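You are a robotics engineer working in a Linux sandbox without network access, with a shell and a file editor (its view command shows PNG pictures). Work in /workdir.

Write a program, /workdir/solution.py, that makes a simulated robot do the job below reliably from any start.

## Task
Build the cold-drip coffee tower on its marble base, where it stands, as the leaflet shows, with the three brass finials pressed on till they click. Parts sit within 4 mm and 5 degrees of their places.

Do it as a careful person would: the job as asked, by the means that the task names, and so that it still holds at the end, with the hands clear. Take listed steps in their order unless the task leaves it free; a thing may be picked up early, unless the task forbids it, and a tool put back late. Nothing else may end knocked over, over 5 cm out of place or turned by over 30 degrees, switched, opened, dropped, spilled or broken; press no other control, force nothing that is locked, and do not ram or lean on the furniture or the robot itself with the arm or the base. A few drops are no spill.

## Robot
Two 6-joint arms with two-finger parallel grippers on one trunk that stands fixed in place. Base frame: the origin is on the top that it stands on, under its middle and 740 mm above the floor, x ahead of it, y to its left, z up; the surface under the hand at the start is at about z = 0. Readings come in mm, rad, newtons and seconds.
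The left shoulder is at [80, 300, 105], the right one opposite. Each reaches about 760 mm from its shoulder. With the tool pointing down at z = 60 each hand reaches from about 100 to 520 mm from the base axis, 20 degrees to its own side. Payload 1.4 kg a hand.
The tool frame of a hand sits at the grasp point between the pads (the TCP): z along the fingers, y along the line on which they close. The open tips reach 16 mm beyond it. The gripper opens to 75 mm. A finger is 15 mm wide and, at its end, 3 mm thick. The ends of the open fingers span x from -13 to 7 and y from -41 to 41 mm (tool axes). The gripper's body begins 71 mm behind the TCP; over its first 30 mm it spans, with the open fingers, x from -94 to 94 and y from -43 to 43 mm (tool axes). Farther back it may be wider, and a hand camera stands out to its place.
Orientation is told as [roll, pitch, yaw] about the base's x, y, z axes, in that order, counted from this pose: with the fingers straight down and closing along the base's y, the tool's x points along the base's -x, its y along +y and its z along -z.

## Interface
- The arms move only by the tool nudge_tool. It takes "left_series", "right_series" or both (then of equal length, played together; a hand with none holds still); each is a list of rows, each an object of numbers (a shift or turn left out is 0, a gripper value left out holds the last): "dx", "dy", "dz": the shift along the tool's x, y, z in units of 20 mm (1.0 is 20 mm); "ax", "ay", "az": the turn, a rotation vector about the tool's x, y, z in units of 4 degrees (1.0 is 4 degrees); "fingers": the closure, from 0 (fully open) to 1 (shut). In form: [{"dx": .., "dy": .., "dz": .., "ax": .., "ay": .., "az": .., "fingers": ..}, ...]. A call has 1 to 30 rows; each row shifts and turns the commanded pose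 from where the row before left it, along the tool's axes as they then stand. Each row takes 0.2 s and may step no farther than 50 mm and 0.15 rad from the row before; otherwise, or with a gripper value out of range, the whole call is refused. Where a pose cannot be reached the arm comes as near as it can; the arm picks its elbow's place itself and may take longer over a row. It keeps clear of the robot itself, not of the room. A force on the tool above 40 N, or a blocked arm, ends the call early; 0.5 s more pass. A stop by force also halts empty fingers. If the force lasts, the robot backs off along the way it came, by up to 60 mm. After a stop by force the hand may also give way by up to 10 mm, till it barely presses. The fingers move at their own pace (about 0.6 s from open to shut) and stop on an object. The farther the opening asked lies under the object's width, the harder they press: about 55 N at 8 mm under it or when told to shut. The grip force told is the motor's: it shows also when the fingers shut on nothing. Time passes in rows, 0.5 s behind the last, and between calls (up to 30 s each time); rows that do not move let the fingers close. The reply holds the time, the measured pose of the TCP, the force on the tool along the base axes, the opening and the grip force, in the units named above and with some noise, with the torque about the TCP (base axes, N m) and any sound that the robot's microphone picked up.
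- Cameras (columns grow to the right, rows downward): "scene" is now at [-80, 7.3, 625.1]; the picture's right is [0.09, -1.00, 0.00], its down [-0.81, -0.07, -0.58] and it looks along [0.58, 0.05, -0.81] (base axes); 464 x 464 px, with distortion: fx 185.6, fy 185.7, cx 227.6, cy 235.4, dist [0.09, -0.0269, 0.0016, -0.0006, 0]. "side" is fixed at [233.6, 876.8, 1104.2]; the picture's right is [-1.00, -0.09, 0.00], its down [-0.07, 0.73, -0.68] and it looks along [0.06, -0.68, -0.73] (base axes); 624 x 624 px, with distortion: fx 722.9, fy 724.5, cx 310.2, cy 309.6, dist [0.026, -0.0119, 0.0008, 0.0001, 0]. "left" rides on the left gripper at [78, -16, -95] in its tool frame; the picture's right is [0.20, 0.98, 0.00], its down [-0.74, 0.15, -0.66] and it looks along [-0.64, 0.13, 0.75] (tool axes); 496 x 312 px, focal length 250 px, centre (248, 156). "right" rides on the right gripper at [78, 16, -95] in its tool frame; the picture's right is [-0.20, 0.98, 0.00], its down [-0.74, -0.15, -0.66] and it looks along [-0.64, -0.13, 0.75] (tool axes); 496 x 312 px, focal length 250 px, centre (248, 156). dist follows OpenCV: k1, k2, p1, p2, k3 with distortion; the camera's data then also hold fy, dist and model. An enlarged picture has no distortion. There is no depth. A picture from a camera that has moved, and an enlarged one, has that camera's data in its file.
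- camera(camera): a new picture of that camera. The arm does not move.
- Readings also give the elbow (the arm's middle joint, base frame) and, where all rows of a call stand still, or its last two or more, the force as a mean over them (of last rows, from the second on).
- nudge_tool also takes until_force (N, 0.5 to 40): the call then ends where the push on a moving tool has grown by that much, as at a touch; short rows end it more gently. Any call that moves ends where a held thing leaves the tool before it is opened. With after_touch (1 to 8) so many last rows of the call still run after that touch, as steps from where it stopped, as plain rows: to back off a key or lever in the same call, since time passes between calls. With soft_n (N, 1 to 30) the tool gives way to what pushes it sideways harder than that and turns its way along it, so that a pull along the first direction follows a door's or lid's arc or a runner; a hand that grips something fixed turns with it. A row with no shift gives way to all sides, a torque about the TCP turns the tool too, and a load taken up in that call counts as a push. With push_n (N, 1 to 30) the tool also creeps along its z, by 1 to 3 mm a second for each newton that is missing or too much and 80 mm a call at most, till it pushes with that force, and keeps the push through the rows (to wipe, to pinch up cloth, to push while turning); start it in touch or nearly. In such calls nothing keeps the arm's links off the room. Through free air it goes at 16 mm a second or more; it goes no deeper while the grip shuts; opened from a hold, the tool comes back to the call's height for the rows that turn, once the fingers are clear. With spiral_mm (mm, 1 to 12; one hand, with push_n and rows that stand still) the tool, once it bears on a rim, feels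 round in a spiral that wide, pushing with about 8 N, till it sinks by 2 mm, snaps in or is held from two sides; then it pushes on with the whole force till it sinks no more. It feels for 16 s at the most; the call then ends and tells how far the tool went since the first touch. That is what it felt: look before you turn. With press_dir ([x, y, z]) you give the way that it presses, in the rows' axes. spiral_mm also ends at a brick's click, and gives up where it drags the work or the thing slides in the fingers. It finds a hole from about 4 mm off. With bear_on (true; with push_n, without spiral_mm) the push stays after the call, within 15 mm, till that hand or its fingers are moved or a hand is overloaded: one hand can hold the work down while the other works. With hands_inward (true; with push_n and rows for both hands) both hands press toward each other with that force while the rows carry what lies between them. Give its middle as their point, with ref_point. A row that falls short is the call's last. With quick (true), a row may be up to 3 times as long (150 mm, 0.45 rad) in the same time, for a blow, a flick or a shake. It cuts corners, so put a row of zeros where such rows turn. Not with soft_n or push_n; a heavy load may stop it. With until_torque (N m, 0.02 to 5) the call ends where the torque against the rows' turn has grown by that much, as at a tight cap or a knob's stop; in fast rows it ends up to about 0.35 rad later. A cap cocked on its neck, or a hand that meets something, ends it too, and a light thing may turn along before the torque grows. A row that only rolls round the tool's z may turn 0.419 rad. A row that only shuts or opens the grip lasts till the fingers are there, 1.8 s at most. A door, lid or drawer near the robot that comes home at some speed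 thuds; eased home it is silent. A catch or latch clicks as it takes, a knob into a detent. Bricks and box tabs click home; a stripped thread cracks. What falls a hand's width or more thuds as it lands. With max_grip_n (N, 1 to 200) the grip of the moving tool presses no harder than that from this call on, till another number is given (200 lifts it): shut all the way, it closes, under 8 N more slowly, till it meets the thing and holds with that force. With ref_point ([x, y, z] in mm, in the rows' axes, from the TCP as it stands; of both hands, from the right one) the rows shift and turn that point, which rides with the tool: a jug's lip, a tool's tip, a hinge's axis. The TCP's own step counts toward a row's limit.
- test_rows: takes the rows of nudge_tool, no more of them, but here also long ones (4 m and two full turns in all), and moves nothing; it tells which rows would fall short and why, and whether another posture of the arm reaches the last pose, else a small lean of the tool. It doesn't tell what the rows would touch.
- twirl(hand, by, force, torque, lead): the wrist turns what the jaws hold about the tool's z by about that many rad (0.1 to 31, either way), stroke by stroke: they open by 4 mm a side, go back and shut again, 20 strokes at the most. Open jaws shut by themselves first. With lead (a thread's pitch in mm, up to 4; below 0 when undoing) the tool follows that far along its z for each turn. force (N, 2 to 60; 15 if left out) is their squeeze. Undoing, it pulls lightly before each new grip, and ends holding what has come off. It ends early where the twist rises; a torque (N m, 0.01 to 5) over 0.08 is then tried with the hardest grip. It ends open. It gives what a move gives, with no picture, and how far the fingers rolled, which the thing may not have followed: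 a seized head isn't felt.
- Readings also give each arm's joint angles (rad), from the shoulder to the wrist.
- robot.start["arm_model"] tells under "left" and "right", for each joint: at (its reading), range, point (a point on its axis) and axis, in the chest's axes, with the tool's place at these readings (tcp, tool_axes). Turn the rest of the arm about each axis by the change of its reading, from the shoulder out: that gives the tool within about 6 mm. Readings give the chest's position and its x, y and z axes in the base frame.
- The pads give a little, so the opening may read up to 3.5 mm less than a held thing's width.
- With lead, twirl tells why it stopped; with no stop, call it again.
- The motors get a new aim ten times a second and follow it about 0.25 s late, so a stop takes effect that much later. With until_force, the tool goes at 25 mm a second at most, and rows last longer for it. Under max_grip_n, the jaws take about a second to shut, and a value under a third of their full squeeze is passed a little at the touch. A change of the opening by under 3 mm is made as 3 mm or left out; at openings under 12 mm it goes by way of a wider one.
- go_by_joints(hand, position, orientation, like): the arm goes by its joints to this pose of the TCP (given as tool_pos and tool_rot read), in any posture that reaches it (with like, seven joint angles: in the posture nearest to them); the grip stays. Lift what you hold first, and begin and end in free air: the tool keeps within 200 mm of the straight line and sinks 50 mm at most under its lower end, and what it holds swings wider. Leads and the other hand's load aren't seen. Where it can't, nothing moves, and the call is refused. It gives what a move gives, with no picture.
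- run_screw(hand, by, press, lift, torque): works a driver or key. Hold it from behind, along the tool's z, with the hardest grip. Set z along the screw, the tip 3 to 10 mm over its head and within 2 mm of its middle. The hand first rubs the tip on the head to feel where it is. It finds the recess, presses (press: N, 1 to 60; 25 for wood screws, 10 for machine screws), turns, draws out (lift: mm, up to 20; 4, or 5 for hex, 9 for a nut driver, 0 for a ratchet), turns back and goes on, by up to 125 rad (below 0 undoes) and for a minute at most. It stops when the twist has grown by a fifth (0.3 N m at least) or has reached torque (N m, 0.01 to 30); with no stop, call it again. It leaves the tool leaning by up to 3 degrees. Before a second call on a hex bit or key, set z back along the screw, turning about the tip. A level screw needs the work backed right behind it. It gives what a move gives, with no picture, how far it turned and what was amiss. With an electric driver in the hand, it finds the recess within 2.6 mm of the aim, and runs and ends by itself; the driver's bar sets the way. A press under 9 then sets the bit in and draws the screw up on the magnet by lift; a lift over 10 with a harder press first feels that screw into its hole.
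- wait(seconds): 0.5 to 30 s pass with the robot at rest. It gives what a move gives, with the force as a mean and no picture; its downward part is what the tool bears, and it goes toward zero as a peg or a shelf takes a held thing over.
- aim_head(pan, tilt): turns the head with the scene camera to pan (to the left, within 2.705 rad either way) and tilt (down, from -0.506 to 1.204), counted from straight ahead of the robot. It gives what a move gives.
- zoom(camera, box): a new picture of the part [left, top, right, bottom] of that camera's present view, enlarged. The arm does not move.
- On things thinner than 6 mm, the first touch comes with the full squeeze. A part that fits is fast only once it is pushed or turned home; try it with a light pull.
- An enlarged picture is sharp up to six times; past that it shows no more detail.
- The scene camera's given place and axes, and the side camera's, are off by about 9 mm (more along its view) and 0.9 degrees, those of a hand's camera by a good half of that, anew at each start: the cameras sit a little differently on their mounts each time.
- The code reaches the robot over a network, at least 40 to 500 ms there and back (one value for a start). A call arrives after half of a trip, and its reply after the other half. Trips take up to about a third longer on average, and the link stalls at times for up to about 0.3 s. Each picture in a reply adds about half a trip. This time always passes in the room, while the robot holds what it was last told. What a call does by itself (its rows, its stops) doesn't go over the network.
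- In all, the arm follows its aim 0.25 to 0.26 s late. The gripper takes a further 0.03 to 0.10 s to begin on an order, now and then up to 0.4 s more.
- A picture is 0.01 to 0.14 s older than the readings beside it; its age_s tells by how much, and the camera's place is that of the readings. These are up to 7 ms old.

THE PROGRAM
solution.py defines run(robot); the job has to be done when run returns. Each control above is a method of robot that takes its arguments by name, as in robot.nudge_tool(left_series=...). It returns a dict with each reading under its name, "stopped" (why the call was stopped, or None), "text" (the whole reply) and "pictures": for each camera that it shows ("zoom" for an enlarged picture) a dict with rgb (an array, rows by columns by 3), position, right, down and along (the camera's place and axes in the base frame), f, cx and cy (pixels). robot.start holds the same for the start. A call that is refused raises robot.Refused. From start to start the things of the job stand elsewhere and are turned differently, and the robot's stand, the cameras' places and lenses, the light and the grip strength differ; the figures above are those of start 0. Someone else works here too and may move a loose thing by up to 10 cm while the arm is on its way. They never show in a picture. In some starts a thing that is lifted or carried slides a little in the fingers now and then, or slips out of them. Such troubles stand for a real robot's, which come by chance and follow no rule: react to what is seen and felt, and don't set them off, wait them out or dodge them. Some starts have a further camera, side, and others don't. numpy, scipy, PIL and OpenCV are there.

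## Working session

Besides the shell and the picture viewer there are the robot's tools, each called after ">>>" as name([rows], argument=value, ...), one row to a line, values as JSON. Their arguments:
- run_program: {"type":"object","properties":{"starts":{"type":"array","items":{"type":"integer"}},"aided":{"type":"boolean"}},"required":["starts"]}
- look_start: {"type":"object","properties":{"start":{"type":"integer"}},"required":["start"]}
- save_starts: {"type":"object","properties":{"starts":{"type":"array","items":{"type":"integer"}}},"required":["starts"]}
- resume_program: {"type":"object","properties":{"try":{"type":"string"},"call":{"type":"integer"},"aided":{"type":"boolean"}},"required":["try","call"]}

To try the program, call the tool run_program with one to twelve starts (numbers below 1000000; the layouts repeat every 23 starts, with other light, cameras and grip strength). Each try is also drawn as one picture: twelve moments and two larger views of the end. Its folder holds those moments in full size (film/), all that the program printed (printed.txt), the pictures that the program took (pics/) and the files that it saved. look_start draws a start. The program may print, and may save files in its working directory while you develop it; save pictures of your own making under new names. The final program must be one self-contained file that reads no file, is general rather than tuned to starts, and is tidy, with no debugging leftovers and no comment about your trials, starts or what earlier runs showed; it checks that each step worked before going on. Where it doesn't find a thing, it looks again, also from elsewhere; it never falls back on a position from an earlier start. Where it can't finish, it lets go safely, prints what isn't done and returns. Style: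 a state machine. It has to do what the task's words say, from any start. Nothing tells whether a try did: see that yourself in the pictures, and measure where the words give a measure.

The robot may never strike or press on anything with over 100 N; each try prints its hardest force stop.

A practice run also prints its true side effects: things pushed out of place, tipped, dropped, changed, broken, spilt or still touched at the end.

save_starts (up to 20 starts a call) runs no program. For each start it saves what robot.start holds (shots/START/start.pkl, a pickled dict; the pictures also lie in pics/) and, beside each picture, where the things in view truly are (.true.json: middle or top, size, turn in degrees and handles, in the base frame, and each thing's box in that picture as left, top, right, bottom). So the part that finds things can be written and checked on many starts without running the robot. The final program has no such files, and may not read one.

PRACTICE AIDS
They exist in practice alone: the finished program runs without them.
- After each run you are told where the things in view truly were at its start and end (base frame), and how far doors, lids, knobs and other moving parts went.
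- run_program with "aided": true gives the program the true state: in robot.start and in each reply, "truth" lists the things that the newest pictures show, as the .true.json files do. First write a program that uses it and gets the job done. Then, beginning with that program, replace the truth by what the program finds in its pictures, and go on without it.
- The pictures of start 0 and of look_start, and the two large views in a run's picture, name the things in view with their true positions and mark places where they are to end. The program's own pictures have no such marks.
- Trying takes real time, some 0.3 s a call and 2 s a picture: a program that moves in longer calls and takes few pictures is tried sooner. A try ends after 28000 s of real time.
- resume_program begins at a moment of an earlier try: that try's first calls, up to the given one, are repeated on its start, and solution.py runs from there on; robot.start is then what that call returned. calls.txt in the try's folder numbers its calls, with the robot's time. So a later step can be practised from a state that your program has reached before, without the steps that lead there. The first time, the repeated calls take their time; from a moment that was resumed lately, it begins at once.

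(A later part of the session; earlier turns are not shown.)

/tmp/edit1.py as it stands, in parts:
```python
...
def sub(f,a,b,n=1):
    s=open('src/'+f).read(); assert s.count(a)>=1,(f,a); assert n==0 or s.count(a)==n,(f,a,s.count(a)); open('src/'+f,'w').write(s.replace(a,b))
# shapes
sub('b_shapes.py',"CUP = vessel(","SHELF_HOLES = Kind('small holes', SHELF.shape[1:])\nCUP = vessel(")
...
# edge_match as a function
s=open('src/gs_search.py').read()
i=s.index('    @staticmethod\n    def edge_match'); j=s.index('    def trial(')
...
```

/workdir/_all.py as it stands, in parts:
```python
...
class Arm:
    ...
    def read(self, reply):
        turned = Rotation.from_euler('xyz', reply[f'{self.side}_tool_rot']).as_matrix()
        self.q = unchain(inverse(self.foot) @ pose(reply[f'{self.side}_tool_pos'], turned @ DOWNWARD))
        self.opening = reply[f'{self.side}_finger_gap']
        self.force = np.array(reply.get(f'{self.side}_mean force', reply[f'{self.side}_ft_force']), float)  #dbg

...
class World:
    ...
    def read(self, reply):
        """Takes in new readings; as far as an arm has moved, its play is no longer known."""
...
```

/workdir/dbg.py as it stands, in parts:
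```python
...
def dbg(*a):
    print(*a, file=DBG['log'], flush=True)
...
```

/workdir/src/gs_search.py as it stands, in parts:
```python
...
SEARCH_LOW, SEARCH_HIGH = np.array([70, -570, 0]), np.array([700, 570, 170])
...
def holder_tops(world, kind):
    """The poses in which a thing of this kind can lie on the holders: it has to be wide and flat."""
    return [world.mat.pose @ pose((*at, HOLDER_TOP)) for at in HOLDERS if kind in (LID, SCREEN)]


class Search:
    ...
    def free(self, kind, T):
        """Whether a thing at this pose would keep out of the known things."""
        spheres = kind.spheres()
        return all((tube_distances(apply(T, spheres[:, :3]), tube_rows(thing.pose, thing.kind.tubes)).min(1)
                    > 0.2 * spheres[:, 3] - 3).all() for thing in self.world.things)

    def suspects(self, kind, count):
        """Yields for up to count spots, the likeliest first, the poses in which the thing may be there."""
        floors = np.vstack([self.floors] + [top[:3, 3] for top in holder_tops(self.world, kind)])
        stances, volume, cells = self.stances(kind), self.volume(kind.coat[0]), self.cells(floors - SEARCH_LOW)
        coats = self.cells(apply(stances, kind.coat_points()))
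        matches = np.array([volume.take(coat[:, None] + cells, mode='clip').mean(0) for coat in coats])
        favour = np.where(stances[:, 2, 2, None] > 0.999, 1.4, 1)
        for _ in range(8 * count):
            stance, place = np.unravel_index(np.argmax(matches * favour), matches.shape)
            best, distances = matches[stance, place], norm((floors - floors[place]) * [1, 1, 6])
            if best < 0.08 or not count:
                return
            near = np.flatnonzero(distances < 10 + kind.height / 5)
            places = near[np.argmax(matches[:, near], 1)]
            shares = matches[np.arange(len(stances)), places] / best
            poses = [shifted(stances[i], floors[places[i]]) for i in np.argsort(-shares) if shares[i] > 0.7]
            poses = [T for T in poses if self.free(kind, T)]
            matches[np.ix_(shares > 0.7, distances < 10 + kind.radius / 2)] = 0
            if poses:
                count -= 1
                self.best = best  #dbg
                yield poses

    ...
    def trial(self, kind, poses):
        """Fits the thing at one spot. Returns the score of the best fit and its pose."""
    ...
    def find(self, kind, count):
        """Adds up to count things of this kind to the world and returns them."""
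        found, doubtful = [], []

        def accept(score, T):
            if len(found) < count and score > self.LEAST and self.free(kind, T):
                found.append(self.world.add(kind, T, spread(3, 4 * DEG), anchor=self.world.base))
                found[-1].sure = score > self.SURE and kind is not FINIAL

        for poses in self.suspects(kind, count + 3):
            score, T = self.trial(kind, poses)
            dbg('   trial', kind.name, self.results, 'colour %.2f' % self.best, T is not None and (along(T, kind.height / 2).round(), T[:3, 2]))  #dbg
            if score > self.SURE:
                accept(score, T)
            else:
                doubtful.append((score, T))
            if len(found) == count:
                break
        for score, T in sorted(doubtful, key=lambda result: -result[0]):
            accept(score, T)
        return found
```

```bash
cd /workdir && cat src/j_eyes.py src/e_world.py; cat t42.py
```

```text
# ----------------------------------------------------------------------------------------------------- looking

KIT = {SHELF: 2, TANK: 1, CUP: 1, LONG_POST: 3, SHORT_POST: 3, CARAFE: 1, LID: 1, FILTER: 1, SCREEN: 1, FINIAL: 3}
# Spots on the table that the left camera looks at in a survey; the right one takes their mirror images.
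SURVEY_SPOTS = [(420, 20), (420, 20), (520, 200), (480, 380), (480, 380), (300, 380), (220, 200), (220, -60)]


def frame_round(kind, poses, margin):
    """Points that a picture has to frame to show a thing at all these poses with a margin."""
    spheres = kind.spheres()
    points = apply(np.array(poses), spheres[:, :3]).reshape(-1, 1, 3)
    return (points + (margin + spheres[:, 3].max()) * np.r_[LEVEL, -LEVEL]).reshape(-1, 3)


class Eyes:
    """Aims the hand cameras and brings what they see into the world model."""

    def __init__(self, hands):
        self.hands, self.world = hands, hands.world
        self.aims = []

    def missing(self):
        """How many parts of each kind have not been found."""
        counts = {kind: count - sum(thing.kind is kind for thing in self.world.things) for kind, count in KIT.items()}
        return {kind: count for kind, count in counts.items() if count}

    def aim(self, arm, spot, size, distance, elevation, unlike=(), spared=()):
        """Takes the camera to where it sees a spot from another side than before. Tells whether there is such a place."""
        for _ in range(3):
            earlier = [eye for aimed, eye in self.aims if norm(aimed - spot) < 30][-3:]
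            q = viewpoint(self.world, arm, spot, size, distance, elevation, [*unlike, *earlier], dict.fromkeys(spared))
            if q is None:
                break
            self.aims.append((spot, (arm.tool(q) @ arm.camera.local)[:3, 3]))
            if self.hands.try_to_go(arm, q):
                self.hands.set_fingers(arm, FULL_OPENING)
                return True
        return False

    def look(self, arm, things, points=None, leeway=None):
        """Takes a picture and measures the things in it. Returns the support for each that shows."""
        view = self.hands.picture(arm, points)
        supports = self.world.observe(view, things, leeway)
        dbg_view(self.world, view, things, supports)  #dbg
        return supports

    def nearest_arm(self, spot):
        """The arm that is to look at a spot, with the other one out of its way."""
        arm = min(self.world.arms, key=lambda arm: norm(arm.foot[:3, 3] - spot) + CHANCE.uniform(0, 120))
        self.hands.park(self.world.other(arm))
        return arm

    def survey(self):
        """Looks over the whole table with both arms for the base and for all parts that are missing."""
        world, views = self.world, []
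        world.uncharted = [PARTS_ANYWHERE]
        for arm in world.arms:
            self.hands.park(world.other(arm))
            views += [self.hands.picture(arm) for x, y in SURVEY_SPOTS
                      if self.aim(arm, np.array([x, arm.sign * y, 20]), 100, 310, 52 * DEG)]
        dbg_views(views)  #dbg
        if not world.base:
            self.calibrate(views)
            self.find_base(views)
        self.search(views)
        world.uncharted = []

    def calibrate(self, views):
        """Learns each camera's colour cast, and its place on the hand from the fingers, which all its views share."""
        for arm in self.world.arms:
            own = [view for view in views if view.arm is arm]
            if len(own) < 3:
                raise Setback(f'the {arm.side} camera has too few views')
            arm.colour_cast = colour_cast(own)
            blend = dict(own[0].picture, rgb=np.mean([view.picture['rgb'] for view in own], 0))
            if not self.world.measure_fingers(View(arm, self.world.other(arm), None, blend)):
                raise Setback(f'the {arm.side} camera does not make out its fingers')

    def find_base(self, views):
        """Finds the marble base by its colour and rim, then its pins; the mat lies square under it."""
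        world = self.world
        for view in world.revisit(views):
            view.pose = view.arm.camera.pose
        search = Search(world, views)
        for poses in search.suspects(BARE_BASE, 4):
            T = pose(poses[0][:3, 3])
            sights = search.sights(BARE_BASE, T, 5)
            fits = [world.fit(view, BARE_BASE, T, [], spread(20, 3 * DEG)) for view, _ in sights]
            dbg('   base?', T[:3, 3], [fit and round(fit.support, 2) for fit in fits])  #dbg
            if sum(fit.support > 0.66 for fit in fits if fit) > 2:
                break
        else:
            raise Setback('the marble base is not in sight')
        world.base = base = world.add(BARE_BASE, T, spread(20, 0.05 * DEG, 0.5, 2 * DEG))
        for view in world.revisit([view for view, _ in sights] + views):
            world.measure(view, base)
        world.mat = world.add(MAT, pose(base.pose[:3, 3]), spread(3, 0.01 * DEG, 0.1, 1 * DEG), anchor=base)
        for view in world.revisit(views):
            world.observe(view, [base, world.mat])
        spun = base.pose @ pose(R=turn(2, FINE_SPINS))
        matches = [sum(edge_match([sight], BASE, T, FINE_SHIFTS, 1).max() for sight in sights) for T in spun]
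        base.kind, base.local = BASE, spun[np.argmax(matches)]
        dbg('   base', base.pose[:3, 3], 'spin', np.argmax(matches) * 2 - 60, np.round(np.max(matches) - np.percentile(matches, [90, 50]), 2))  #dbg
        for view in world.revisit(view for view, _ in sights):
            world.observe(view, [base, world.mat])

    def search(self, views):
        """Finds the missing parts in the views and measures them there."""
        world = self.world
        for view in world.revisit(views):
            world.lock(view)
        search = Search(world, views)
        found = [thing for kind, count in self.missing().items() for thing in search.find(kind, count)]
        for view in world.revisit(views):
            supports = world.observe(view, found)
            dbg_view(world, view, found, supports)  #dbg
        return found

    def search_round(self, box):
        """Looks from three sides for what has gone astray in an uncharted box."""
        spot = box.mean(0) + 20 * UP
        arm = self.nearest_arm(spot)
        views = [self.hands.picture(arm) for _ in range(3) if self.aim(arm, spot, 160, 290, 55 * DEG)]
        dbg_views(views)  #dbg
        if views:
            self.search(views)

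    def inspect(self, thing):
        """Takes a close look at a thing to tell how it lies; it is lost if that doesn't show it."""
        world, kind = self.world, thing.kind
        arm = self.nearest_arm(thing.middle)
        if not self.aim(arm, thing.middle, max(kind.height, 2 * kind.radius), 190, 50 * DEG, spared=[thing]):
            thing.sure = True
            return
        self.look(arm, [])
        view = self.hands.picture(arm, frame_round(kind, [thing.pose], 22))
        dbg_views([view])  #dbg
        world.lose(thing)
        for thing in Search(world, [view]).find(kind, 1):
            world.measure(view, thing)
            dbg_view(world, view, [thing], {})  #dbg
            thing.sure = True
            world.uncharted.pop()


# ------------------------------------------------------------------------------------------------- world model

class Body:
    """A thing with a pose: in the base frame, or in the tool's frame while an arm holds it.

    sure tells that it has been seen closely enough to know which way it lies.
    """

    def __init__(self, kind, local, slots):
        self.kind, self.local, self.slots, self.holder = kind, local, slots, None
        self.sure = True

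    @property
    def pose(self):
        return self.holder.tool() @ self.local if self.holder else self.local

    @property
    def middle(self):
        return along(self.pose, self.kind.height / 2)


class World:
    """A Kalman filter over the errors of both arms and the poses of all things."""
    MODEL_ERROR = spread(0.15, 0.1 * DEG)
    SCENE_ERROR = spread(1, 0.3 * DEG)
    LEAST_SUPPORT = 0.6

    def __init__(self, reply):
        self.arms, self.things, self.bodies = [Arm('left'), Arm('right')], [], []
        self.covariance = np.zeros((0, 0))
        self.base = self.mat = None
        self.readings, self.uncharted = reply, []
        for arm in self.arms:
            arm.read(reply)
            arm.slots = self.new_slots(np.diag(arm.ERROR_SIZES ** 2))
            arm.camera = self.new_body(None, arm.camera_mount, spread(7, 0.45 * DEG), holder=arm)
            arm.fingers = self.new_body(None, pose(), spread(0.01, 1e-5), holder=arm)

    def new_slots(self, covariance):
        self.covariance = block_diag(self.covariance, covariance)
        return np.arange(len(self.covariance) - len(covariance), len(self.covariance))

    def new_body(self, kind, T, covariance, **ties):
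        body = Body(kind, T, self.new_slots(covariance))
        self.bodies.append(body)
        self.put(body, T, covariance, **ties)
        return body

    def add(self, kind, T, covariance, anchor=None):
        self.things.append(self.new_body(kind, T, covariance, anchor=anchor))
        return self.things[-1]

    def put(self, body, T, covariance, holder=None, anchor=None):
        """Gives a body a new pose, known that well in its holder's frame, from its anchor or else on its own."""
        tie = np.zeros((6, len(self.covariance)))
        if anchor:
            tie = transfer(anchor.pose[:3, 3], T[:3, 3]) @ self.sensitivity(anchor)
        body.local, body.holder = T, holder
        shared = tie @ self.covariance
        self.covariance[body.slots], self.covariance[:, body.slots] = shared, shared.T
        self.covariance[np.ix_(body.slots, body.slots)] = shared @ tie.T + covariance

    def lose(self, thing):
        """Gives up a thing that is not where it was; it may be anywhere in a box round that place."""
        self.things.remove(thing)
        top = MAT_TOP + max(thing.kind.height, thing.kind.radius)
        self.uncharted.append(thing.middle * [1, 1, 0] + np.array([(-130, -130, -top), (130, 130, top)]))

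    def loosen(self, body, covariance):
        self.covariance[np.ix_(body.slots, body.slots)] += covariance

    def strain(self, arm):
        """Allows for a touch, which bends the arm and may shift what it holds."""
        play = arm.slots[arm.PLAY]
        self.covariance[play, play] += (2 * arm.ERROR_SIZES[arm.PLAY]) ** 2
        if arm.held:
            self.loosen(arm.held, spread(0.5, 0.7 * DEG))

    def other(self, arm):
        return self.arms[arm is self.arms[0]]

    def read(self, reply):
        """Takes in new readings; as far as an arm has moved, its play is no longer known."""
        self.readings = reply
        for arm in self.arms:
            before = arm.q
            arm.read(reply)
            kept = math.exp(-max(norm(arm.q - before) - 0.004, 0) / 0.15)
            play = arm.slots[arm.PLAY]
            arm.errors[arm.PLAY] *= kept
            self.covariance[play] *= kept
            self.covariance[:, play] *= kept
            self.covariance[play, play] += (1 - kept ** 2) * arm.ERROR_SIZES[arm.PLAY] ** 2

    def sensitivity(self, body):
        """The twist of a body in the base frame for each of the filter's unknowns."""
        matrix = np.zeros((6, len(self.covariance)))
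        matrix[:, body.slots] = np.eye(6)
        if body.holder:
            tool = body.holder.tool()
            matrix[:, body.slots] = block_diag(tool[:3, :3], tool[:3, :3])
            matrix[:, body.holder.slots] = transfer(tool[:3, 3], body.pose[:3, 3]) @ body.holder.sensitivity()
        return matrix

    def relative(self, body, observer):
        """The same for the twist of a body as another body sees it."""
        return self.sensitivity(body) - transfer(observer.pose[:3, 3], body.pose[:3, 3]) @ self.sensitivity(observer)

    def doubt(self, body, observer):
        """How far the foot of a body may be off sideways, as another body sees it."""
        matrix = self.relative(body, observer)[:2]
        return math.sqrt(np.linalg.eigvalsh(matrix @ self.covariance @ matrix.T).max())

    def correct(self, matrix, fit, error):
        """The filter's update for a fit of matrix @ unknowns, which has this error beyond its noise."""
        damping = np.linalg.inv(np.eye(6) + fit.information @ error)
        information, shared = damping @ fit.information, self.covariance @ matrix.T
        gain = shared @ np.linalg.inv(np.eye(6) + information @ matrix @ shared)
        change = gain @ damping @ fit.evidence
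        self.covariance -= gain @ information @ shared.T
        self.covariance = (self.covariance + self.covariance.T) / 2
        for arm in self.arms:
            arm.errors += change[arm.slots]
        for body in self.bodies:
            body.local = twist(body.local, change[body.slots])

    def hidden_test(self, view, spared=()):
        """A function that tells which points the arms and the things, but for the spared ones, hide in this view."""
        hiders = [Placed(thing.kind, thing.pose) for thing in self.things if thing not in spared]

        def hidden(points):
            result = view.other_arm.hides(view.eye, points, own=False)
            if view.arm.fingers not in spared:
                result |= view.own_arm.hides(view.eye, points, own=True)
            for hider in hiders:
                result |= hider.hides(view.eye, points)
            return result
        return hidden

    def fit(self, view, kind, T, spared, covariance, least=12):
        """Searches a view for a shape near a pose and fits it there; None where less than least edge points show."""
        hidden = self.hidden_test(view, spared)
        outline = Outline(view, kind, T, hidden)
        if len(outline) < least:
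            return None
        return fit_edges([(view, hidden)], kind, T, covariance, outline.search(covariance))

    def measure(self, view, body, leeway=None):
        """Corrects the filter by a body's edges. Returns their support, or None where too little of it shows.

        If the body isn't where it should be, it is sought as far off as the covariance leeway allows.
        """
        view.pose = view.arm.camera.pose
        matrix = self.relative(body, view.arm.camera)
        covariance = matrix @ self.covariance @ matrix.T + self.MODEL_ERROR
        fit = self.fit(view, body.kind, body.pose, [body], covariance)
        if fit and leeway is not None:
            tie = matrix[:, body.slots]
            wide = self.fit(view, body.kind, body.pose, [body], covariance + tie @ leeway @ tie.T)
            if wide and wide.support > max(fit.support + 0.1, self.LEAST_SUPPORT):
                dbg('   WIDE', body.kind.name, round(fit.support, 2), round(wide.support, 2), wide.step[:3].round(1), (wide.step[3:] / DEG).round(1))  #dbg
                self.loosen(body, leeway)
                fit = wide
        if fit and fit.support >= self.LEAST_SUPPORT:
            self.correct(matrix, fit, self.MODEL_ERROR)
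            view.pose = view.arm.camera.pose
            if body.kind is SHELF and leeway is not None and not body.holder:
                self.respin(view, body)
        return fit and fit.support

    def respin(self, view, shelf):
        """Turns a shelf if its small holes, which count for little in its outline, clearly show elsewhere."""
        sights, spins = [(view, self.hidden_test(view))], pose(R=turn(2, FINE_SPINS))
        matches = np.array([edge_match(sights, SHELF_HOLES, T, np.zeros((1, 3)), 1)[0] for T in shelf.pose @ spins])
        best = np.argmax(matches)
        if abs(FINE_SPINS[best]) > 3 * DEG and matches[best] > max(7, 2.5 * np.roll(matches, -best)[4:-3].max()):
            dbg('   RESPIN', FINE_SPINS[best] / DEG, matches[best])  #dbg
            shelf.local = shelf.local @ spins[best]
            self.loosen(shelf, spread(0.5, 3 * DEG))
            self.measure(view, shelf)

    def measure_fingers(self, view):
        """Tells the camera's place on the hand from the outline of the fingers, and whether that has worked."""
        view.arm.fingers.kind = finger_kind(view.arm.opening)
        matrix = self.relative(view.arm.fingers, view.arm.camera)
        covariance = matrix @ self.covariance @ matrix.T + self.MODEL_ERROR
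        for _ in range(12):
            fit = self.fit(view, view.arm.fingers.kind, view.arm.tool(), [view.arm.fingers], covariance)
            if fit and fit.support > 0.75:
                self.correct(matrix, fit, self.MODEL_ERROR)
                return True
        return False

    def lock(self, view):
        """Corrects the arm by the whole scene; where that is farther off than expected, its errors are doubted anew."""
        arm, origin = view.arm, self.base.pose
        view.pose = arm.camera.pose
        still = [thing for thing in self.things if not thing.holder]
        scene = Kind('scene', [Placed(thing.kind, inverse(origin) @ thing.pose) for thing in still])
        matrix, anew = self.relative(self.base, arm.camera), np.diag(np.square(0.4 * arm.ERROR_SIZES))
        covariance = matrix @ self.covariance @ matrix.T + self.SCENE_ERROR
        fit = self.fit(view, scene, origin, still, covariance, 60)
        if fit and fit.support < self.LEAST_SUPPORT:
            tie = matrix[:, arm.slots]
            wide = self.fit(view, scene, origin, still, covariance + tie @ anew @ tie.T, 150)
            if wide and wide.support > max(fit.support + 0.12, 0.55):
                self.covariance[np.ix_(arm.slots, arm.slots)] += anew
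                fit = wide
                dbg('   RELOCK', wide.support, wide.step)  #dbg
        if fit and fit.support > 0.52:
            self.correct(matrix, fit, self.SCENE_ERROR)
        view.pose = arm.camera.pose
        view.locked = fit and round(fit.support, 2)  #dbg

    def observe(self, view, things, leeway=None):
        """Measures things in one view, those that fill most of it first. Returns the support for each that shows.

        leeway tells for some of them how far they may have been displaced.
        """
        self.lock(view)
        sizes = {thing: len(Outline(view, thing.kind, thing.pose, self.hidden_test(view, [thing]), 10)) for thing in things}
        order = sorted((thing for thing in things if sizes[thing] > 5), key=sizes.get, reverse=True)
        supports = {thing: self.measure(view, thing, (leeway or {}).get(thing)) for thing in order}
        return {thing: support for thing, support in supports.items() if support is not None}

    def revisit(self, views):
        """Yields earlier views with the arms as they then stood."""
        now = self.readings
        for view in views:
            self.read(view.readings)
            yield view
            view.maps.clear()
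        self.read(now)


exec(open('t23.py').read().split("if __name__")[0])
VERBOSE[0]=True
def sviews(w,f):
    out=[]
    for d in pickle.load(open(f,'rb')):
        w.read(d['readings']); arm=[a for a in w.arms if a.side==d['side']][0]
        v=View(arm,w.other(arm),d['readings'],dict(d['pic'],rgb=cv2.imdecode(d['png'],1))); v.pose=d['pose']; out.append(v)
    return out
if __name__=='__main__':
  for s,c,n in((23,905,910),(36,878,883),(41,1229,1234)):
    job,st=sload('runs/018_start%d/state_%d.pkl'%(s,c)); w=job.world
    lid=[t for t in w.things if t.kind is LID][0]; print(s,lid.middle)
    v=sviews(w,'runs/018_start%d/set_%d.pkl'%(s,n)); w.lose(lid)
    for t in Search(w,v).find(LID,1): print(w.measure(v[0],t),t.middle,t.pose[:3,2])
```

```bash
cd /workdir && cat src/h_hands.py src/i_grasps.py
```

```text
# ------------------------------------------------------------------------------------------------------ moving

PICTURE_SIZE = np.array([496, 312])
FOCAL_LENGTH = 250
FRICTION_LAG = np.array([0.14, 0.2, 0.17, 0.2, 0.18, 0.2]) * DEG


class Setback(Exception):
    """A step did not go as planned; the job goes on from what is then seen."""


class Hands:
    """Moves the arms, works the fingers and takes pictures; all readings go into the world model."""

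    def __init__(self, robot, world):
        self.robot, self.world = robot, world
        self.heard, self.settled = '', False
        for arm in world.arms:
            arm.command = arm.q

    def call(self, control, **arguments):
        reply = getattr(self.robot, control)(**arguments)
        self.settled = control == 'wait'
        self.world.read(reply)
        dbg_call(self, control, arguments, reply)  #dbg
        self.heard += str(reply.get('heard', ''))
        return reply

    def play(self, arm, commands, pause=1, **options):
        """Plays one row for each set of commanded joint angles. Tells whether all of them ran."""
        commands = np.vstack([arm.command, commands])
        DBG['rows'] = (arm.side, commands)  #dbg
        steps = between(arm.nominal(commands[:-1]), arm.nominal(commands[1:]))
        counts = np.ceil(np.maximum(norm(steps[:, :3]) / 46, norm(steps[:, 3:]) / 0.14) + 1e-9).astype(int)
        legs = [np.linspace(a, b, count + 1)[1:] for a, b, count in zip(commands, commands[1:], counts)]
        poses = arm.nominal(np.vstack([arm.command] + legs))
        steps = between(pose(), inverse(poses[:-1]) @ poses[1:]) / np.repeat([20, 4 * DEG], 3)
        rows = [dict(zip(('dx', 'dy', 'dz', 'ax', 'ay', 'az'), map(float, step))) for step in steps]
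        rows += [{'dx': 0.0}] * pause
        for first in range(0, len(rows), 30):
            reply = self.call('nudge_tool', **{f'{arm.side}_series': rows[first:first + 30]}, **options)
            if reply['stopped'] or any('out of reach' in key for key in reply):
                arm.command = arm.q
                return False
        arm.command = commands[-1]
        return True

    def follow(self, arm, way, push=0, learn=0.5):
        """Plays one row for each set of joint angles, with the command ahead by as much as the soft joints trail.

        They trail by their friction, by the sag under a load, which is learnt from where they come to rest, and
        by what it takes to push down with a force of push.
        """
        onward = way[-1] - np.vstack([arm.q, way])[max(-len(way) - 1, -3)]
        lead = FRICTION_LAG * np.tanh(onward / (0.15 * DEG)) + push * arm.lead_per_newton(way[-1])
        share = np.minimum(np.arange(1, len(way) + 1) / min(len(way), 4), 1)[:, None]
        trail = between(arm.nominal(arm.q), arm.nominal(arm.command))
        done = self.play(arm, arm.displaced(way + share * lead, share * arm.sag + (1 - share) * trail))
        arm.learn_sag(way[-1], done * learn)
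        return done

    def go(self, arm, goal):
        if not self.try_to_go(arm, goal):
            raise Setback(f'the {arm.side} arm has no free way')

    def try_to_go(self, arm, goal):
        """Takes the arm, with what it holds, to these joint angles. Tells whether there was a free way.

        The arm cuts corners, so it goes slowly round them and where there is little room.
        """
        load = load_spheres(arm.held.kind, arm.held.local) if arm.held else None
        outside = Obstacles(self.world, arm).clearance(arm.q[None], arm.opening, load)[0] > 0
        obstacles = Obstacles(self.world, arm, wary=outside)

        def clearance(q):
            return obstacles.clearance(q, arm.opening, load)

        way = route(clearance, arm.q, goal)
        if way is None:
            return False
        way = np.vstack([arm.q, way])
        legs = np.diff(way, axis=0) * JOINT_LEVERS
        bends = np.pad(angle_between(legs[:-1], legs[1:]), 1)
        poses, pace, chosen = arm.nominal(way), np.clip(clearance(way) / (1 + 1.5 * bends), 9, 45), [0]
        for i in range(1, len(way) - 1):
            step = between(poses[chosen[-1]], poses[i + 1])
            limit = min(pace[chosen[-1]:i + 2].min(), 12 + 0.5 * travel(way[i], goal), 12 * len(chosen))
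            if norm(step[:3]) + 100 * norm(step[3:]) > limit or norm(step[3:]) > 0.12:
                chosen.append(i)
        if not self.follow(arm, way[chosen[1:] + [-1]]):
            raise Setback(f'the {arm.side} arm was stopped on its way')
        return True

    def park(self, arm):
        if travel(arm.q, REST) > 30:
            self.go(arm, REST)

    def slide(self, arm, T, pace=8, **options):
        """Moves the tool straight to a true pose, by pace mm a row. Tells whether nothing stopped it."""
        step = between(arm.tool(), T)
        count = max(1, math.ceil(norm(step[:3]) / pace), math.ceil(norm(step[3:]) / 0.05))
        return self.follow(arm, arm.joints(twist(arm.tool(), np.linspace(0, 1, count + 1)[1:, None] * step)), **options)

    def steer(self, arm, T, tolerance, tries=3, pace=8):
        """Slides the tool to a pose, and again for as long as it is off by more than the tolerance."""
        for _ in range(tries):
            error = between(arm.tool(), T)
            dbg('   steer', error[:3].round(1), (error[3:] / DEG).round(1))  #dbg
            if max(norm(error[:2]), abs(error[2]) / 2, norm(error[3:]) / (2 * DEG)) < tolerance:
                break
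            if not self.slide(arm, T, pace):
                raise Setback(f'the {arm.side} hand was stopped')

    def set_fingers(self, arm, opening, **options):
        if abs(opening - arm.opening) > 1.5:
            closure = float(np.clip(1 - opening / FULL_OPENING, 0, 1))
            self.call('nudge_tool', **{f'{arm.side}_series': [{'fingers': closure}]}, **options)

    def picture(self, arm, points=None):
        """A view from the arm's camera: all of it, or enlarged to what frames the points."""
        if not self.settled:
            self.call('wait', seconds=0.5)
        box = None if points is None else framing(apply(inverse(arm.camera.pose), points))
        if box:
            picture = self.robot.zoom(camera=arm.side, box=box)['pictures']['zoom']
        else:
            picture = self.robot.camera(camera=arm.side)['pictures'][arm.side]
        DBG['calls'] += 1  #dbg
        return View(arm, self.world.other(arm), self.world.readings, picture)


def framing(points):
    """The box of a hand camera's picture that frames points given in its axes; None if that is nearly all of it."""
    pixels = PICTURE_SIZE / 2 + FOCAL_LENGTH * points[:, :2] / np.maximum(points[:, 2:], 20)
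    low, high = np.clip([pixels.min(0), pixels.max(0)], 0, PICTURE_SIZE)
    share = max(((high - low) / PICTURE_SIZE).max(), 0.2)
    if share > 0.9:
        return None
    half = share * PICTURE_SIZE / 2
    middle = np.clip((low + high) / 2, half, PICTURE_SIZE - half)
    return np.r_[middle - half, middle + half].clip(0).tolist()


def load_spheres(kind, local):
    spheres = kind.spheres()
    return np.c_[apply(local, spheres[:, :3]), spheres[:, 3]]


# ------------------------------------------------------------------------------------------------------ grasps

SLANT_STEP = 5 * DEG
SLANTS = np.arange(-180 * DEG, 179 * DEG, SLANT_STEP)
SPINS = np.arange(0, 359 * DEG, 15 * DEG)
HOVER = 14
STAND_OFF = 40


@dataclass
class Handling:
    """How a kind of part is handled.

    grips are (height on its axis, width there, mm toward the fingertips, mm off its axis), the best one first.
    depth is how far it goes into its seat and proud how far short of that it may stop, squeeze the force of the grip,
    room the gap at each open finger, leeway and fall how far it may be tilted and above its seat when it is let go,
    period the spin after which it fits again, and press the most force that it may take to snap it home.
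    """
    grips: list
    depth: float
    proud: float = 2.5
    squeeze: float = 200
    room: float = 8
    leeway: float = 0
    fall: float = 0
    period: float = SPINS[1]
    press: float = 0

    @property
    def opening(self):
        return min(self.grips[0][1] + 2 * self.room, FULL_OPENING)

    @property
    def rise(self):
        return min(self.depth, 35) + HOVER

    def holds(self, opening):
        """Whether shut fingers that read this opening have the part by its grip."""
        return -7 < opening - self.grips[0][1] < 4


POST_HANDLING = Handling([(height, 18.6, 3, 0) for height in (58, 75, 92)], depth=11)
HANDLING = {
    CARAFE: Handling([(80, 52.6, 5, 0)], depth=3, squeeze=30, room=10),
    LONG_POST: POST_HANDLING,
    SHORT_POST: POST_HANDLING,
    SHELF: Handling([(8, 57, 8, 47), (8, 57, 8, -47)], depth=PIN_LENGTH, room=7.5, period=120 * DEG),
    CUP: Handling([(70, 56, 0, 0)], depth=STEP, squeeze=30, room=9),
    FILTER: Handling([(42, 14, 9, 0)], depth=52.5, room=5, fall=4),
    SCREEN: Handling([(21, 30, 9, 0)], depth=5),
    FINIAL: Handling([(17, 22, 8, 0), (17, 22, 11.5, 0)], depth=11, proud=4.5, room=6.5, press=26),
    TANK: Handling([(68, 56, 0, 0), (88, 56, 0, 0)], depth=STEP, squeeze=30, room=9),
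    LID: Handling([(26.5, 19.6, 8, 0)], depth=7, proud=4, leeway=16 * DEG),
}


def putting_by(kind):
    """The handling for setting a part down on its way; it may be tilted so far that its far end drops a little."""
    leeway = min(math.atan(11 / max(kind.radius, kind.height / 2)), 21 * DEG)
    return replace(HANDLING[kind], depth=0, proud=8, leeway=leeway, fall=0, period=SPINS[1], press=0)


@dataclass
class Plan:
    """One arm's way to move a part: grasp is the tool's pose in the part's frame; rest is a stop on the way."""
    cost: float = np.inf
    arm: Arm = None
    part: Body = None
    grasp: np.ndarray = None
    rest: np.ndarray = None


def cheapest(plans):
    """The best of the plans, or None if none of them can be done."""
    return min((plan for plan in plans if np.isfinite(plan.cost)), key=lambda plan: plan.cost, default=None)


def grasp_poses(kind):
    """The tool's poses in a part's frame, by grip, slant and spin, and what each grip and slant costs."""
    grips = np.array(HANDLING[kind].grips, float)
    height, _, pad, offset = grips.T
    centres, tips = pose(np.c_[0 * pad, offset, height]), pose(-pad[:, None] * UP)
    grasps = centres[:, None] @ pose(R=turn(1, -SLANTS) @ DOWNWARD) @ tips[:, None]
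    costs = 0.4 * np.abs(SLANTS - 45 * DEG) + 0.25 * np.arange(len(grips))[:, None] * (offset[:, None] == 0)
    return pose(R=turn(2, SPINS)) @ grasps[:, :, None], costs


def stance_costs(obstacles, tools, opening, rise, press=0):
    """What it costs the arm to work at these tool poses, rise mm above them and pressing down; inf where it can't."""
    arm, shape, tools = obstacles.arm, tools.shape[:-2], tools.reshape(-1, 4, 4)
    costs = np.full(len(tools), np.inf)
    q = arm.joints(tools)
    lead = press * arm.lead_per_newton(q) if press else 0 * q
    room = np.min([slack(q), slack(arm.joints(shifted(tools, rise * UP))), slack(q + lead) + 0.04], 0)
    lowest = apply(tools, arm.bulk[:, :3])[..., 2] - arm.bulk[:, 3]
    able = np.flatnonzero((room > 0.025) & (lowest.min(1) > 0))
    if len(able):
        fingers, rest = obstacles.gaps(q[able], opening, wariness=SELF_MARGIN)
        cost = (0.04 / (room[able] - 0.01) + 1.5 * np.exp(-fingers / 3) + 3 * np.exp(-rest / 10)
                + 0.15 * np.sum(q[able, 4:] ** 2, 1) + 0.06 * q[able, 4] ** 8 + 2 * np.abs(lead[able]).max(1))
        costs[able] = np.where((fingers > -1) & (rest > 2), cost, np.inf)
    return costs.reshape(shape)


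def station(world, arm, part, T, wanted=None, press=0):
    """The stance costs for all grasps of a part at this pose, or for the wanted grips and slants alone."""
    handling, (grasps, _) = HANDLING[part.kind], grasp_poses(part.kind)
    costs = np.full(grasps.shape[:3], np.inf)
    wanted = np.ones(grasps.shape[:2], bool) if wanted is None else wanted
    if wanted.any():
        obstacles = Obstacles(world, arm, {part: T}, parked=True, wary=False)
        costs[wanted] = stance_costs(obstacles, T @ grasps[wanted], handling.opening, handling.rise, press)
    return costs


def arrival(world, arm, part, seat, handling):
    """What it costs to bring a part in each grasp to a seat: it may be spun on the way, and tilted a little."""
    costs = station(world, arm, part, shifted(seat, handling.fall * UP), press=handling.press)
    costs = np.min([np.roll(costs, k, 2) for k in range(0, len(SPINS), round(handling.period / SPINS[1]))], 0)
    reach = int(handling.leeway / SLANT_STEP)
    return np.min([np.roll(costs, k, 1) + 0.5 * abs(k) for k in range(-reach, reach + 1)], 0)


def best_grasp(world, arm, part, onward, failed, rest=None):
    """The plan for the grasp that costs least, with what it costs onward; grasps like the failed ones cost more."""
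    grasps, preference = grasp_poses(part.kind)
    costs = onward + preference[..., None] + station(world, arm, part, part.pose, np.isfinite(onward).any(2))
    for plan in failed:
        if plan.arm is arm and plan.part is part:
            costs += 0.7 * np.exp(-np.square(angle_between(grasps[..., :3, 2], plan.grasp[:3, 2]) / (20 * DEG)))
    index = np.unravel_index(np.argmin(costs), costs.shape)
    return Plan(costs[index], arm, part, grasps[index], rest)


def plan_move(world, parts, seat, failed):
    """The cheapest way to bring one of these parts, all of one kind, straight to the seat; None if there is none."""
    plans = []
    for arm in world.arms:
        onward = arrival(world, arm, parts[0], seat, HANDLING[parts[0].kind])
        plans += [best_grasp(world, arm, part, onward, failed) for part in parts]
    return cheapest(plans)


def resting_places(world, part):
    """Poses in which a part can be put by: at free spots of the table and on empty holders."""
    kind, site = part.kind, world.mat.pose
    taken = np.vstack([tube_rows(thing.pose, thing.kind.tubes) for thing in world.things if thing is not part])
    spots = np.transpose(grid(np.arange(-230, 100, 15), np.arange(-345, 346, 15)))
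    off_mat = np.maximum(ROOM[1, 0, :2] - spots, spots - ROOM[1, 1, :2]).max(1)
    spots = apply(site, np.c_[spots, -MAT_TOP * (off_mat > 0)])
    room = np.minimum(tube_distances(spots + 20 * UP, taken).min(1), 2 * np.abs(off_mat)).clip(None, 110)
    places = []
    for handy in ((230, 0, 0), (330, 250, 0), (330, -250, 0)):
        best = np.argmax(room - 0.3 * norm(spots - handy))
        if room[best] > max(kind.radius, kind.height / 2) + 10:
            places += list(shifted(kind.stances(8), spots[best]))
    return places + [top for top in holder_tops(world, kind) if tube_distances(along(top, 8)[None], taken).min() > 22]


def stopovers(world, part, seat):
    """Yields the resting places for a part, each with what it costs to take it on from there to its seat."""
    onward = {arm: arrival(world, arm, part, seat, HANDLING[part.kind]) for arm in world.arms}
    for rest in resting_places(world, part):
        yield rest, min((costs + station(world, arm, part, rest, np.isfinite(costs).any(2))).min()
                        for arm, costs in onward.items())


def plan_detour(world, part, seat, failed):
    """The cheapest way to put a part by so that a new grasp takes it to its seat; None if there is none."""
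    return cheapest(best_grasp(world, arm, part, cost + arrival(world, arm, part, rest, putting_by(part.kind)), failed, rest)
                    for rest, cost in stopovers(world, part, seat) if np.isfinite(cost) for arm in world.arms)


def plan_placing(world, arm, seat, handling):
    """What it costs the arm to set what it holds on a seat, and the best pose for it, seen from the seat."""
    part, R = arm.held, seat[:3, :3]
    reach = int(handling.leeway / (2 * DEG))
    spins, tilts = grid(np.arange(0, 359 * DEG, handling.period), np.arange(-reach, reach + 1) * 2 * DEG)
    turns = turn(2, spins) @ rotation(tilts[:, None] * unit(part.local[1, :3] * [1, 1, 0]))
    lifts = (part.kind.foot_height(angle_between((R @ turns)[..., 2], UP))
             - part.kind.foot_height(angle_between(R[:, 2], UP)))
    fits = pose(lifts[:, None] * R[2], turns)
    tools = shifted(seat @ fits, handling.fall * UP) @ inverse(part.local)
    costs = stance_costs(Obstacles(world, arm, parked=True, wary=False), tools, arm.opening + handling.room,
                         handling.depth - handling.fall + HOVER / 2, handling.press)
    costs += 0.15 * np.abs(tilts) / DEG
    return costs.min(), fits[np.argmin(costs)]


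def plan_putting_by(world, plan, seat):
    """The plan changed so that what its arm holds is set down, best where it can be taken on; None if it can't be."""
    handling = putting_by(plan.part.kind)
    return cheapest(replace(plan, cost=min(cost, 30) + plan_placing(world, plan.arm, rest, handling)[0], rest=rest)
                    for rest, cost in stopovers(world, plan.part, seat))


def stand_off(world, arm, tool, opening):
    """A pose of the tool from which the open hand comes to this pose, or to which it leaves, on a free straight line."""
    angles = np.arange(-60, 61, 15) * DEG
    ways = np.outer(np.sin(angles), tool[:3, 0]) - np.outer(np.cos(angles), tool[:3, 2])
    lengths = np.array([0.15, 0.3, 0.5, 0.75, 1]) * STAND_OFF
    poses = shifted(tool, ways[:, None] * lengths[:, None])
    q = arm.joints(poses.reshape(-1, 4, 4))
    gaps = Obstacles(world, arm, wary=False).gaps(q, opening, wariness=SELF_MARGIN)
    fingers, rest = np.reshape(gaps, (2, len(ways), -1))
    costs = (np.sum(np.exp(-fingers / 3) + 2 * np.exp(-rest / 8), 1) + 0.1 * np.abs(angles)
             + 100 * np.maximum(0.04 - slack(q), 0).reshape(len(ways), -1).max(1))
    return poses[np.argmin(costs), -1]
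```

```bash
cd /workdir && cat > /tmp/e.py <<'EOF'
exec(open('/tmp/edit1.py').read().split('# shapes')[0])
sub('gs_search.py', """        floors = np.vstack([self.floors] + [top[:3, 3] for top in holder_tops(self.world, kind)])
        stances, volume, cells = self.stances(kind), self.volume(kind.coat[0]), self.cells(floors - SEARCH_LOW)
""", """        floors = self.floors
        stances, volume, cells = self.stances(kind), self.volume(kind.coat[0]), self.cells(floors - SEARCH_LOW)
""")
sub('gs_search.py', """        for poses in self.suspects(kind, count + 3):
            score, T = self.trial(kind, poses)
""", """        for top in holder_tops(self.world, kind):
            score, T = self.trial(kind, [top]) if self.free(kind, top) else (0, None)
            dbg('   holder', kind.name, score)  #dbg
            if score > self.SURE:
                accept(score, T)
        for poses in self.suspects(kind, (count + 3) * (len(found) < count)):
            score, T = self.trial(kind, poses)
""")
EOF
head -20 /tmp/edit1.py; python /tmp/e.py; python t42.py 2>&1 | tail -30
```

```text
import re
def sub(f,a,b,n=1):
    s=open('src/'+f).read(); assert s.count(a)>=1,(f,a); assert n==0 or s.count(a)==n,(f,a,s.count(a)); open('src/'+f,'w').write(s.replace(a,b))
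# shapes
sub('b_shapes.py',"CUP = vessel(","SHELF_HOLES = Kind('small holes', SHELF.shape[1:])\nCUP = vessel(")
# arm: sag as a twist
sub('c_arm.py','''    def bends(self, q, errors):''','''    def displaced(self, q, x):
        """The joint angles, within their ranges, that twist the tool by x from its pose at q."""
        T = twist(self.nominal(np.clip(q, JOINT_LOW, JOINT_HIGH)), x)
        return np.clip(unchain(inverse(self.foot) @ T), JOINT_LOW + 0.004, JOINT_HIGH - 0.004)

    def learn_sag(self, q, share):
        """Adds to the sag, a twist of the tool, a share of how far the arm has stayed off these joint angles."""
        self.sag = np.clip(self.sag + share * between(self.nominal(self.q), self.nominal(q)), *SAG_RANGE)

    def bends(self, q, errors):''')
sub('c_arm.py',"FULL_OPENING = 75\n","SAG_RANGE = np.array([(-6, -6, -4, -2.5, -2.5, -2), (6, 6, 16, 2.5, 2.5, 2)]) * np.repeat([1, DEG], 3)\nFULL_OPENING = 75\n")
sub('h_hands.py',"MOST_SAG = np.array([1.5, 2, 2, 4, 4, 3]) * DEG\n","")
sub('h_hands.py','''        lead = arm.sag + FRICTION_LAG * np.tanh(onward / (0.15 * DEG)) + push * arm.lead_per_newton(way[-1])
        share = np.minimum(np.arange(1, len(way) + 1) / min(len(way), 4), 1)[:, None]
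23 [ 511.   -111.5    61.42]
   holder lid 0
   holder lid 31.816053511705686
0.7431454203712292 [ 511.47 -112.46   61.1 ] [-0.01 -0.02  1.  ]
36 [ 503.74 -101.94   61.46]
   holder lid 0
   holder lid 27.94904458598726
0.7193429094201601 [ 504.04 -102.85   61.25] [-0.07 -0.07  0.99]
41 [463.09 -62.03  61.36]
   holder lid 0
   holder lid 33.3
0.7324543542162877 [463.29 -63.2   61.54] [-0.   -0.01  1.  ]
```

```bash
cd /workdir && cat > /tmp/e.py <<'EOF'
exec(open('/tmp/edit1.py').read().split('# shapes')[0])
sub('gs_search.py', """        floors = self.floors
        stances, volume, cells = self.stances(kind), self.volume(kind.coat[0]), self.cells(floors - SEARCH_LOW)
""", """        floors, cells = self.floors, self.cells(self.floors - SEARCH_LOW)
        stances, volume = self.stances(kind), self.volume(kind.coat[0])
""")
sub('gs_search.py', """            score, T = self.trial(kind, [top]) if self.free(kind, top) else (0, None)
""", """            score, T = self.trial(kind, [top])
""")
sub('gs_search.py', "self.suspects(kind, (count + 3) * (len(found) < count))", "self.suspects(kind, count + 3 if len(found) < count else 0)")
EOF
python /tmp/e.py; python t42.py 2>&1 | tail -12; cat t20.py; cat dbg.py
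```

```text
23 [ 511.   -111.5    61.42]
   holder lid 0
   holder lid 31.816053511705686
0.7431454203712292 [ 511.47 -112.46   61.1 ] [-0.01 -0.02  1.  ]
36 [ 503.74 -101.94   61.46]
   holder lid 0
   holder lid 27.94904458598726
0.7193429094201601 [ 504.04 -102.85   61.25] [-0.07 -0.07  0.99]
41 [463.09 -62.03  61.36]
   holder lid 0
   holder lid 33.3
0.7324543542162877 [463.29 -63.2   61.54] [-0.   -0.01  1.  ]
# offline survey from recorded views
from t4 import *
class H: pass
def report(w,s):
    tr=truth(s); O=np.array([t for t in tr if t['name']=='short post'][0]['centre'][:2])+[52,142]
    tt=[(NAMES[t['name']],w.base.pose[:3,3]+np.array(t['centre'])-np.r_[O+[70,0],8],t['tilt']) for t in tr]; out=[]
    for t in w.things[2:]:
        d,tl=min([(norm(c-t.middle),tl) for k,c,tl in tt if k is t.kind]+[(999,0)]); tilt=angle_between(t.pose[:3,2],UP)/DEG
        if d>4 or abs(tilt-tl)>5 or not t.sure and t.kind is not FINIAL: out.append('%s%s(%.0f,%d/%d)'%(t.kind.name,'' if t.sure else '?',d,tilt,tl))
    return (w.base.pose[:2,3]-O-[70,0]).round(1),out
if __name__=='__main__':
  for run in [RUNS[int(i)] for i in sys.argv[1:]]:
    s=int(run.split('start')[1]); w,views=load(run); t0=time.time(); h=H(); h.world=w; e=Eyes(h)
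    views=[views[i] for i in [0,1,2,3,4,5,6,7,9,10,11,12,13,14,15,16]]
    VERBOSE[0]=True; e.calibrate(views); e.find_base(views); VERBOSE[0]=bool(os.environ.get("V")); t1=time.time(); e.search(views)
    print(s,'%.0f+%.0fs'%(t1-t0,time.time()-t1),*report(w,s),'missing',{k.name:n for k,n in e.missing().items()},flush=True)


# ---- development hooks
import pickle, time, os, traceback
np.set_printoptions(suppress=True, linewidth=200, precision=2)
DBG = {'calls': 0, 'views': 0, 'truth': [], 'log': open('log.txt', 'w')}
def dbg(*a):
    print(*a, file=DBG['log'], flush=True)
def dbg_twist(A, B):
    d = between(A, B); return '%s %s' % (d[:3].round(1), (d[3:] / DEG).round(1))
def dbg_call(hands, control, arguments, reply):
    DBG['calls'] += 1
    known = ('time', 'left_', 'right_', 'left joints allow', 'right joints allow', 'chest', 'head pan', 'stops so', 'stopped', 'text', 'pictures', 'truth')
    odd = {k: v for k, v in reply.items() if not k.startswith(known)}
    if reply['stopped'] or odd or 'push_n' in arguments:
        dbg('   !!', reply['stopped'], odd, [l for l in reply['text'].split('\n') if not l.startswith(known)][:6])
        if 'rows' in DBG:
            with open('rows_%d.pkl' % DBG['calls'], 'wb') as f: pickle.dump((DBG['rows'], [a.q for a in hands.world.arms], reply['text']), f)
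def dbg_state(job, state):
    w = job.world
    dbg('[%s] t=%.0f cpu=%.0f call=%d' % (state.name, w.readings['time'], time.process_time(), DBG['calls']))
    if state in (State.CHOOSE, State.SEAT, State.RECOVER):
        robot = job.robot; job.hands.robot = job.robot = None
        readings, w.readings = w.readings, {k: v for k, v in w.readings.items() if k != 'pictures'}
        with open('state_%d.pkl' % DBG['calls'], 'wb') as f: DbgPickler(f).dump((job, state.name))
        job.hands.robot = job.robot = robot; w.readings = readings
    if STOP and eval(STOP): raise KeyError('stop')
class DbgPickler(pickle.Pickler):
    def persistent_id(self, o):
        if isinstance(o, (Kind, type)):
            for k, v in globals().items():
                if v is o: return k
        return None
class DbgUnpickler(pickle.Unpickler):
    def persistent_load(self, k): return globals()[k]
def dbg_draw(world, view, things, scale=1.5):
    im = cv2.resize((255 * (view.picture['rgb'][:, :, ::-1] / 255) ** 0.7).astype(np.uint8), None, fx=scale, fy=scale, interpolation=cv2.INTER_CUBIC)
    for t in things:
        o = Outline(view, t.kind, t.pose, world.hidden_test(view, [t]), 7)
        for p in (o.pixels + 0.5) * scale - 0.5: cv2.circle(im, (int(p[0] * 16), int(p[1] * 16)), 10, (0, 255, 0), -1, cv2.LINE_AA, 4)
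    return im[::-1, ::-1]
def dbg_pack(view):
    return dict(side=view.arm.side, pose=view.pose, pic={k: v for k, v in view.picture.items() if k != 'rgb'}, png=cv2.imencode('.png', view.picture['rgb'])[1],
                readings={k: v for k, v in view.readings.items() if k != 'pictures'})
def dbg_views(views):
    with open('set_%d.pkl' % DBG['calls'], 'wb') as f: pickle.dump([dbg_pack(v) for v in views], f)
    dbg('   set_%d' % DBG['calls'], len(views))
def dbg_view(world, view, things, supports):
    DBG['views'] += 1
    cv2.imwrite('v%03d.jpg' % DBG['views'], dbg_draw(world, view, things))
    with open('v%03d.pkl' % DBG['views'], 'wb') as f:
        pickle.dump(dict(dbg_pack(view), things=[(t.kind.name, t.pose, t.holder is not None, t in things) for t in world.things],
                         arms=[(a.q, a.errors.copy(), a.opening) for a in world.arms]), f)
    dbg('   v%03d' % DBG['views'], view.arm.side[0], 'lock', getattr(view, 'locked', None), ' '.join('%s:%.2f' % (t.kind.name.split()[0], s) for t, s in supports.items()))
STOP = ''
def run(robot):
    try:
        if RESUME:
            with open(RESUME, 'rb') as f: job, state = DbgUnpickler(f).load()
            job.hands.robot = job.robot = robot; DBG['calls'] = int(RESUME.split('_')[-1][:-4])
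            job.run(State[state])
        else:
            Job(robot).run()
    except Exception:
        dbg(traceback.format_exc()); print(traceback.format_exc()[-300:])
```

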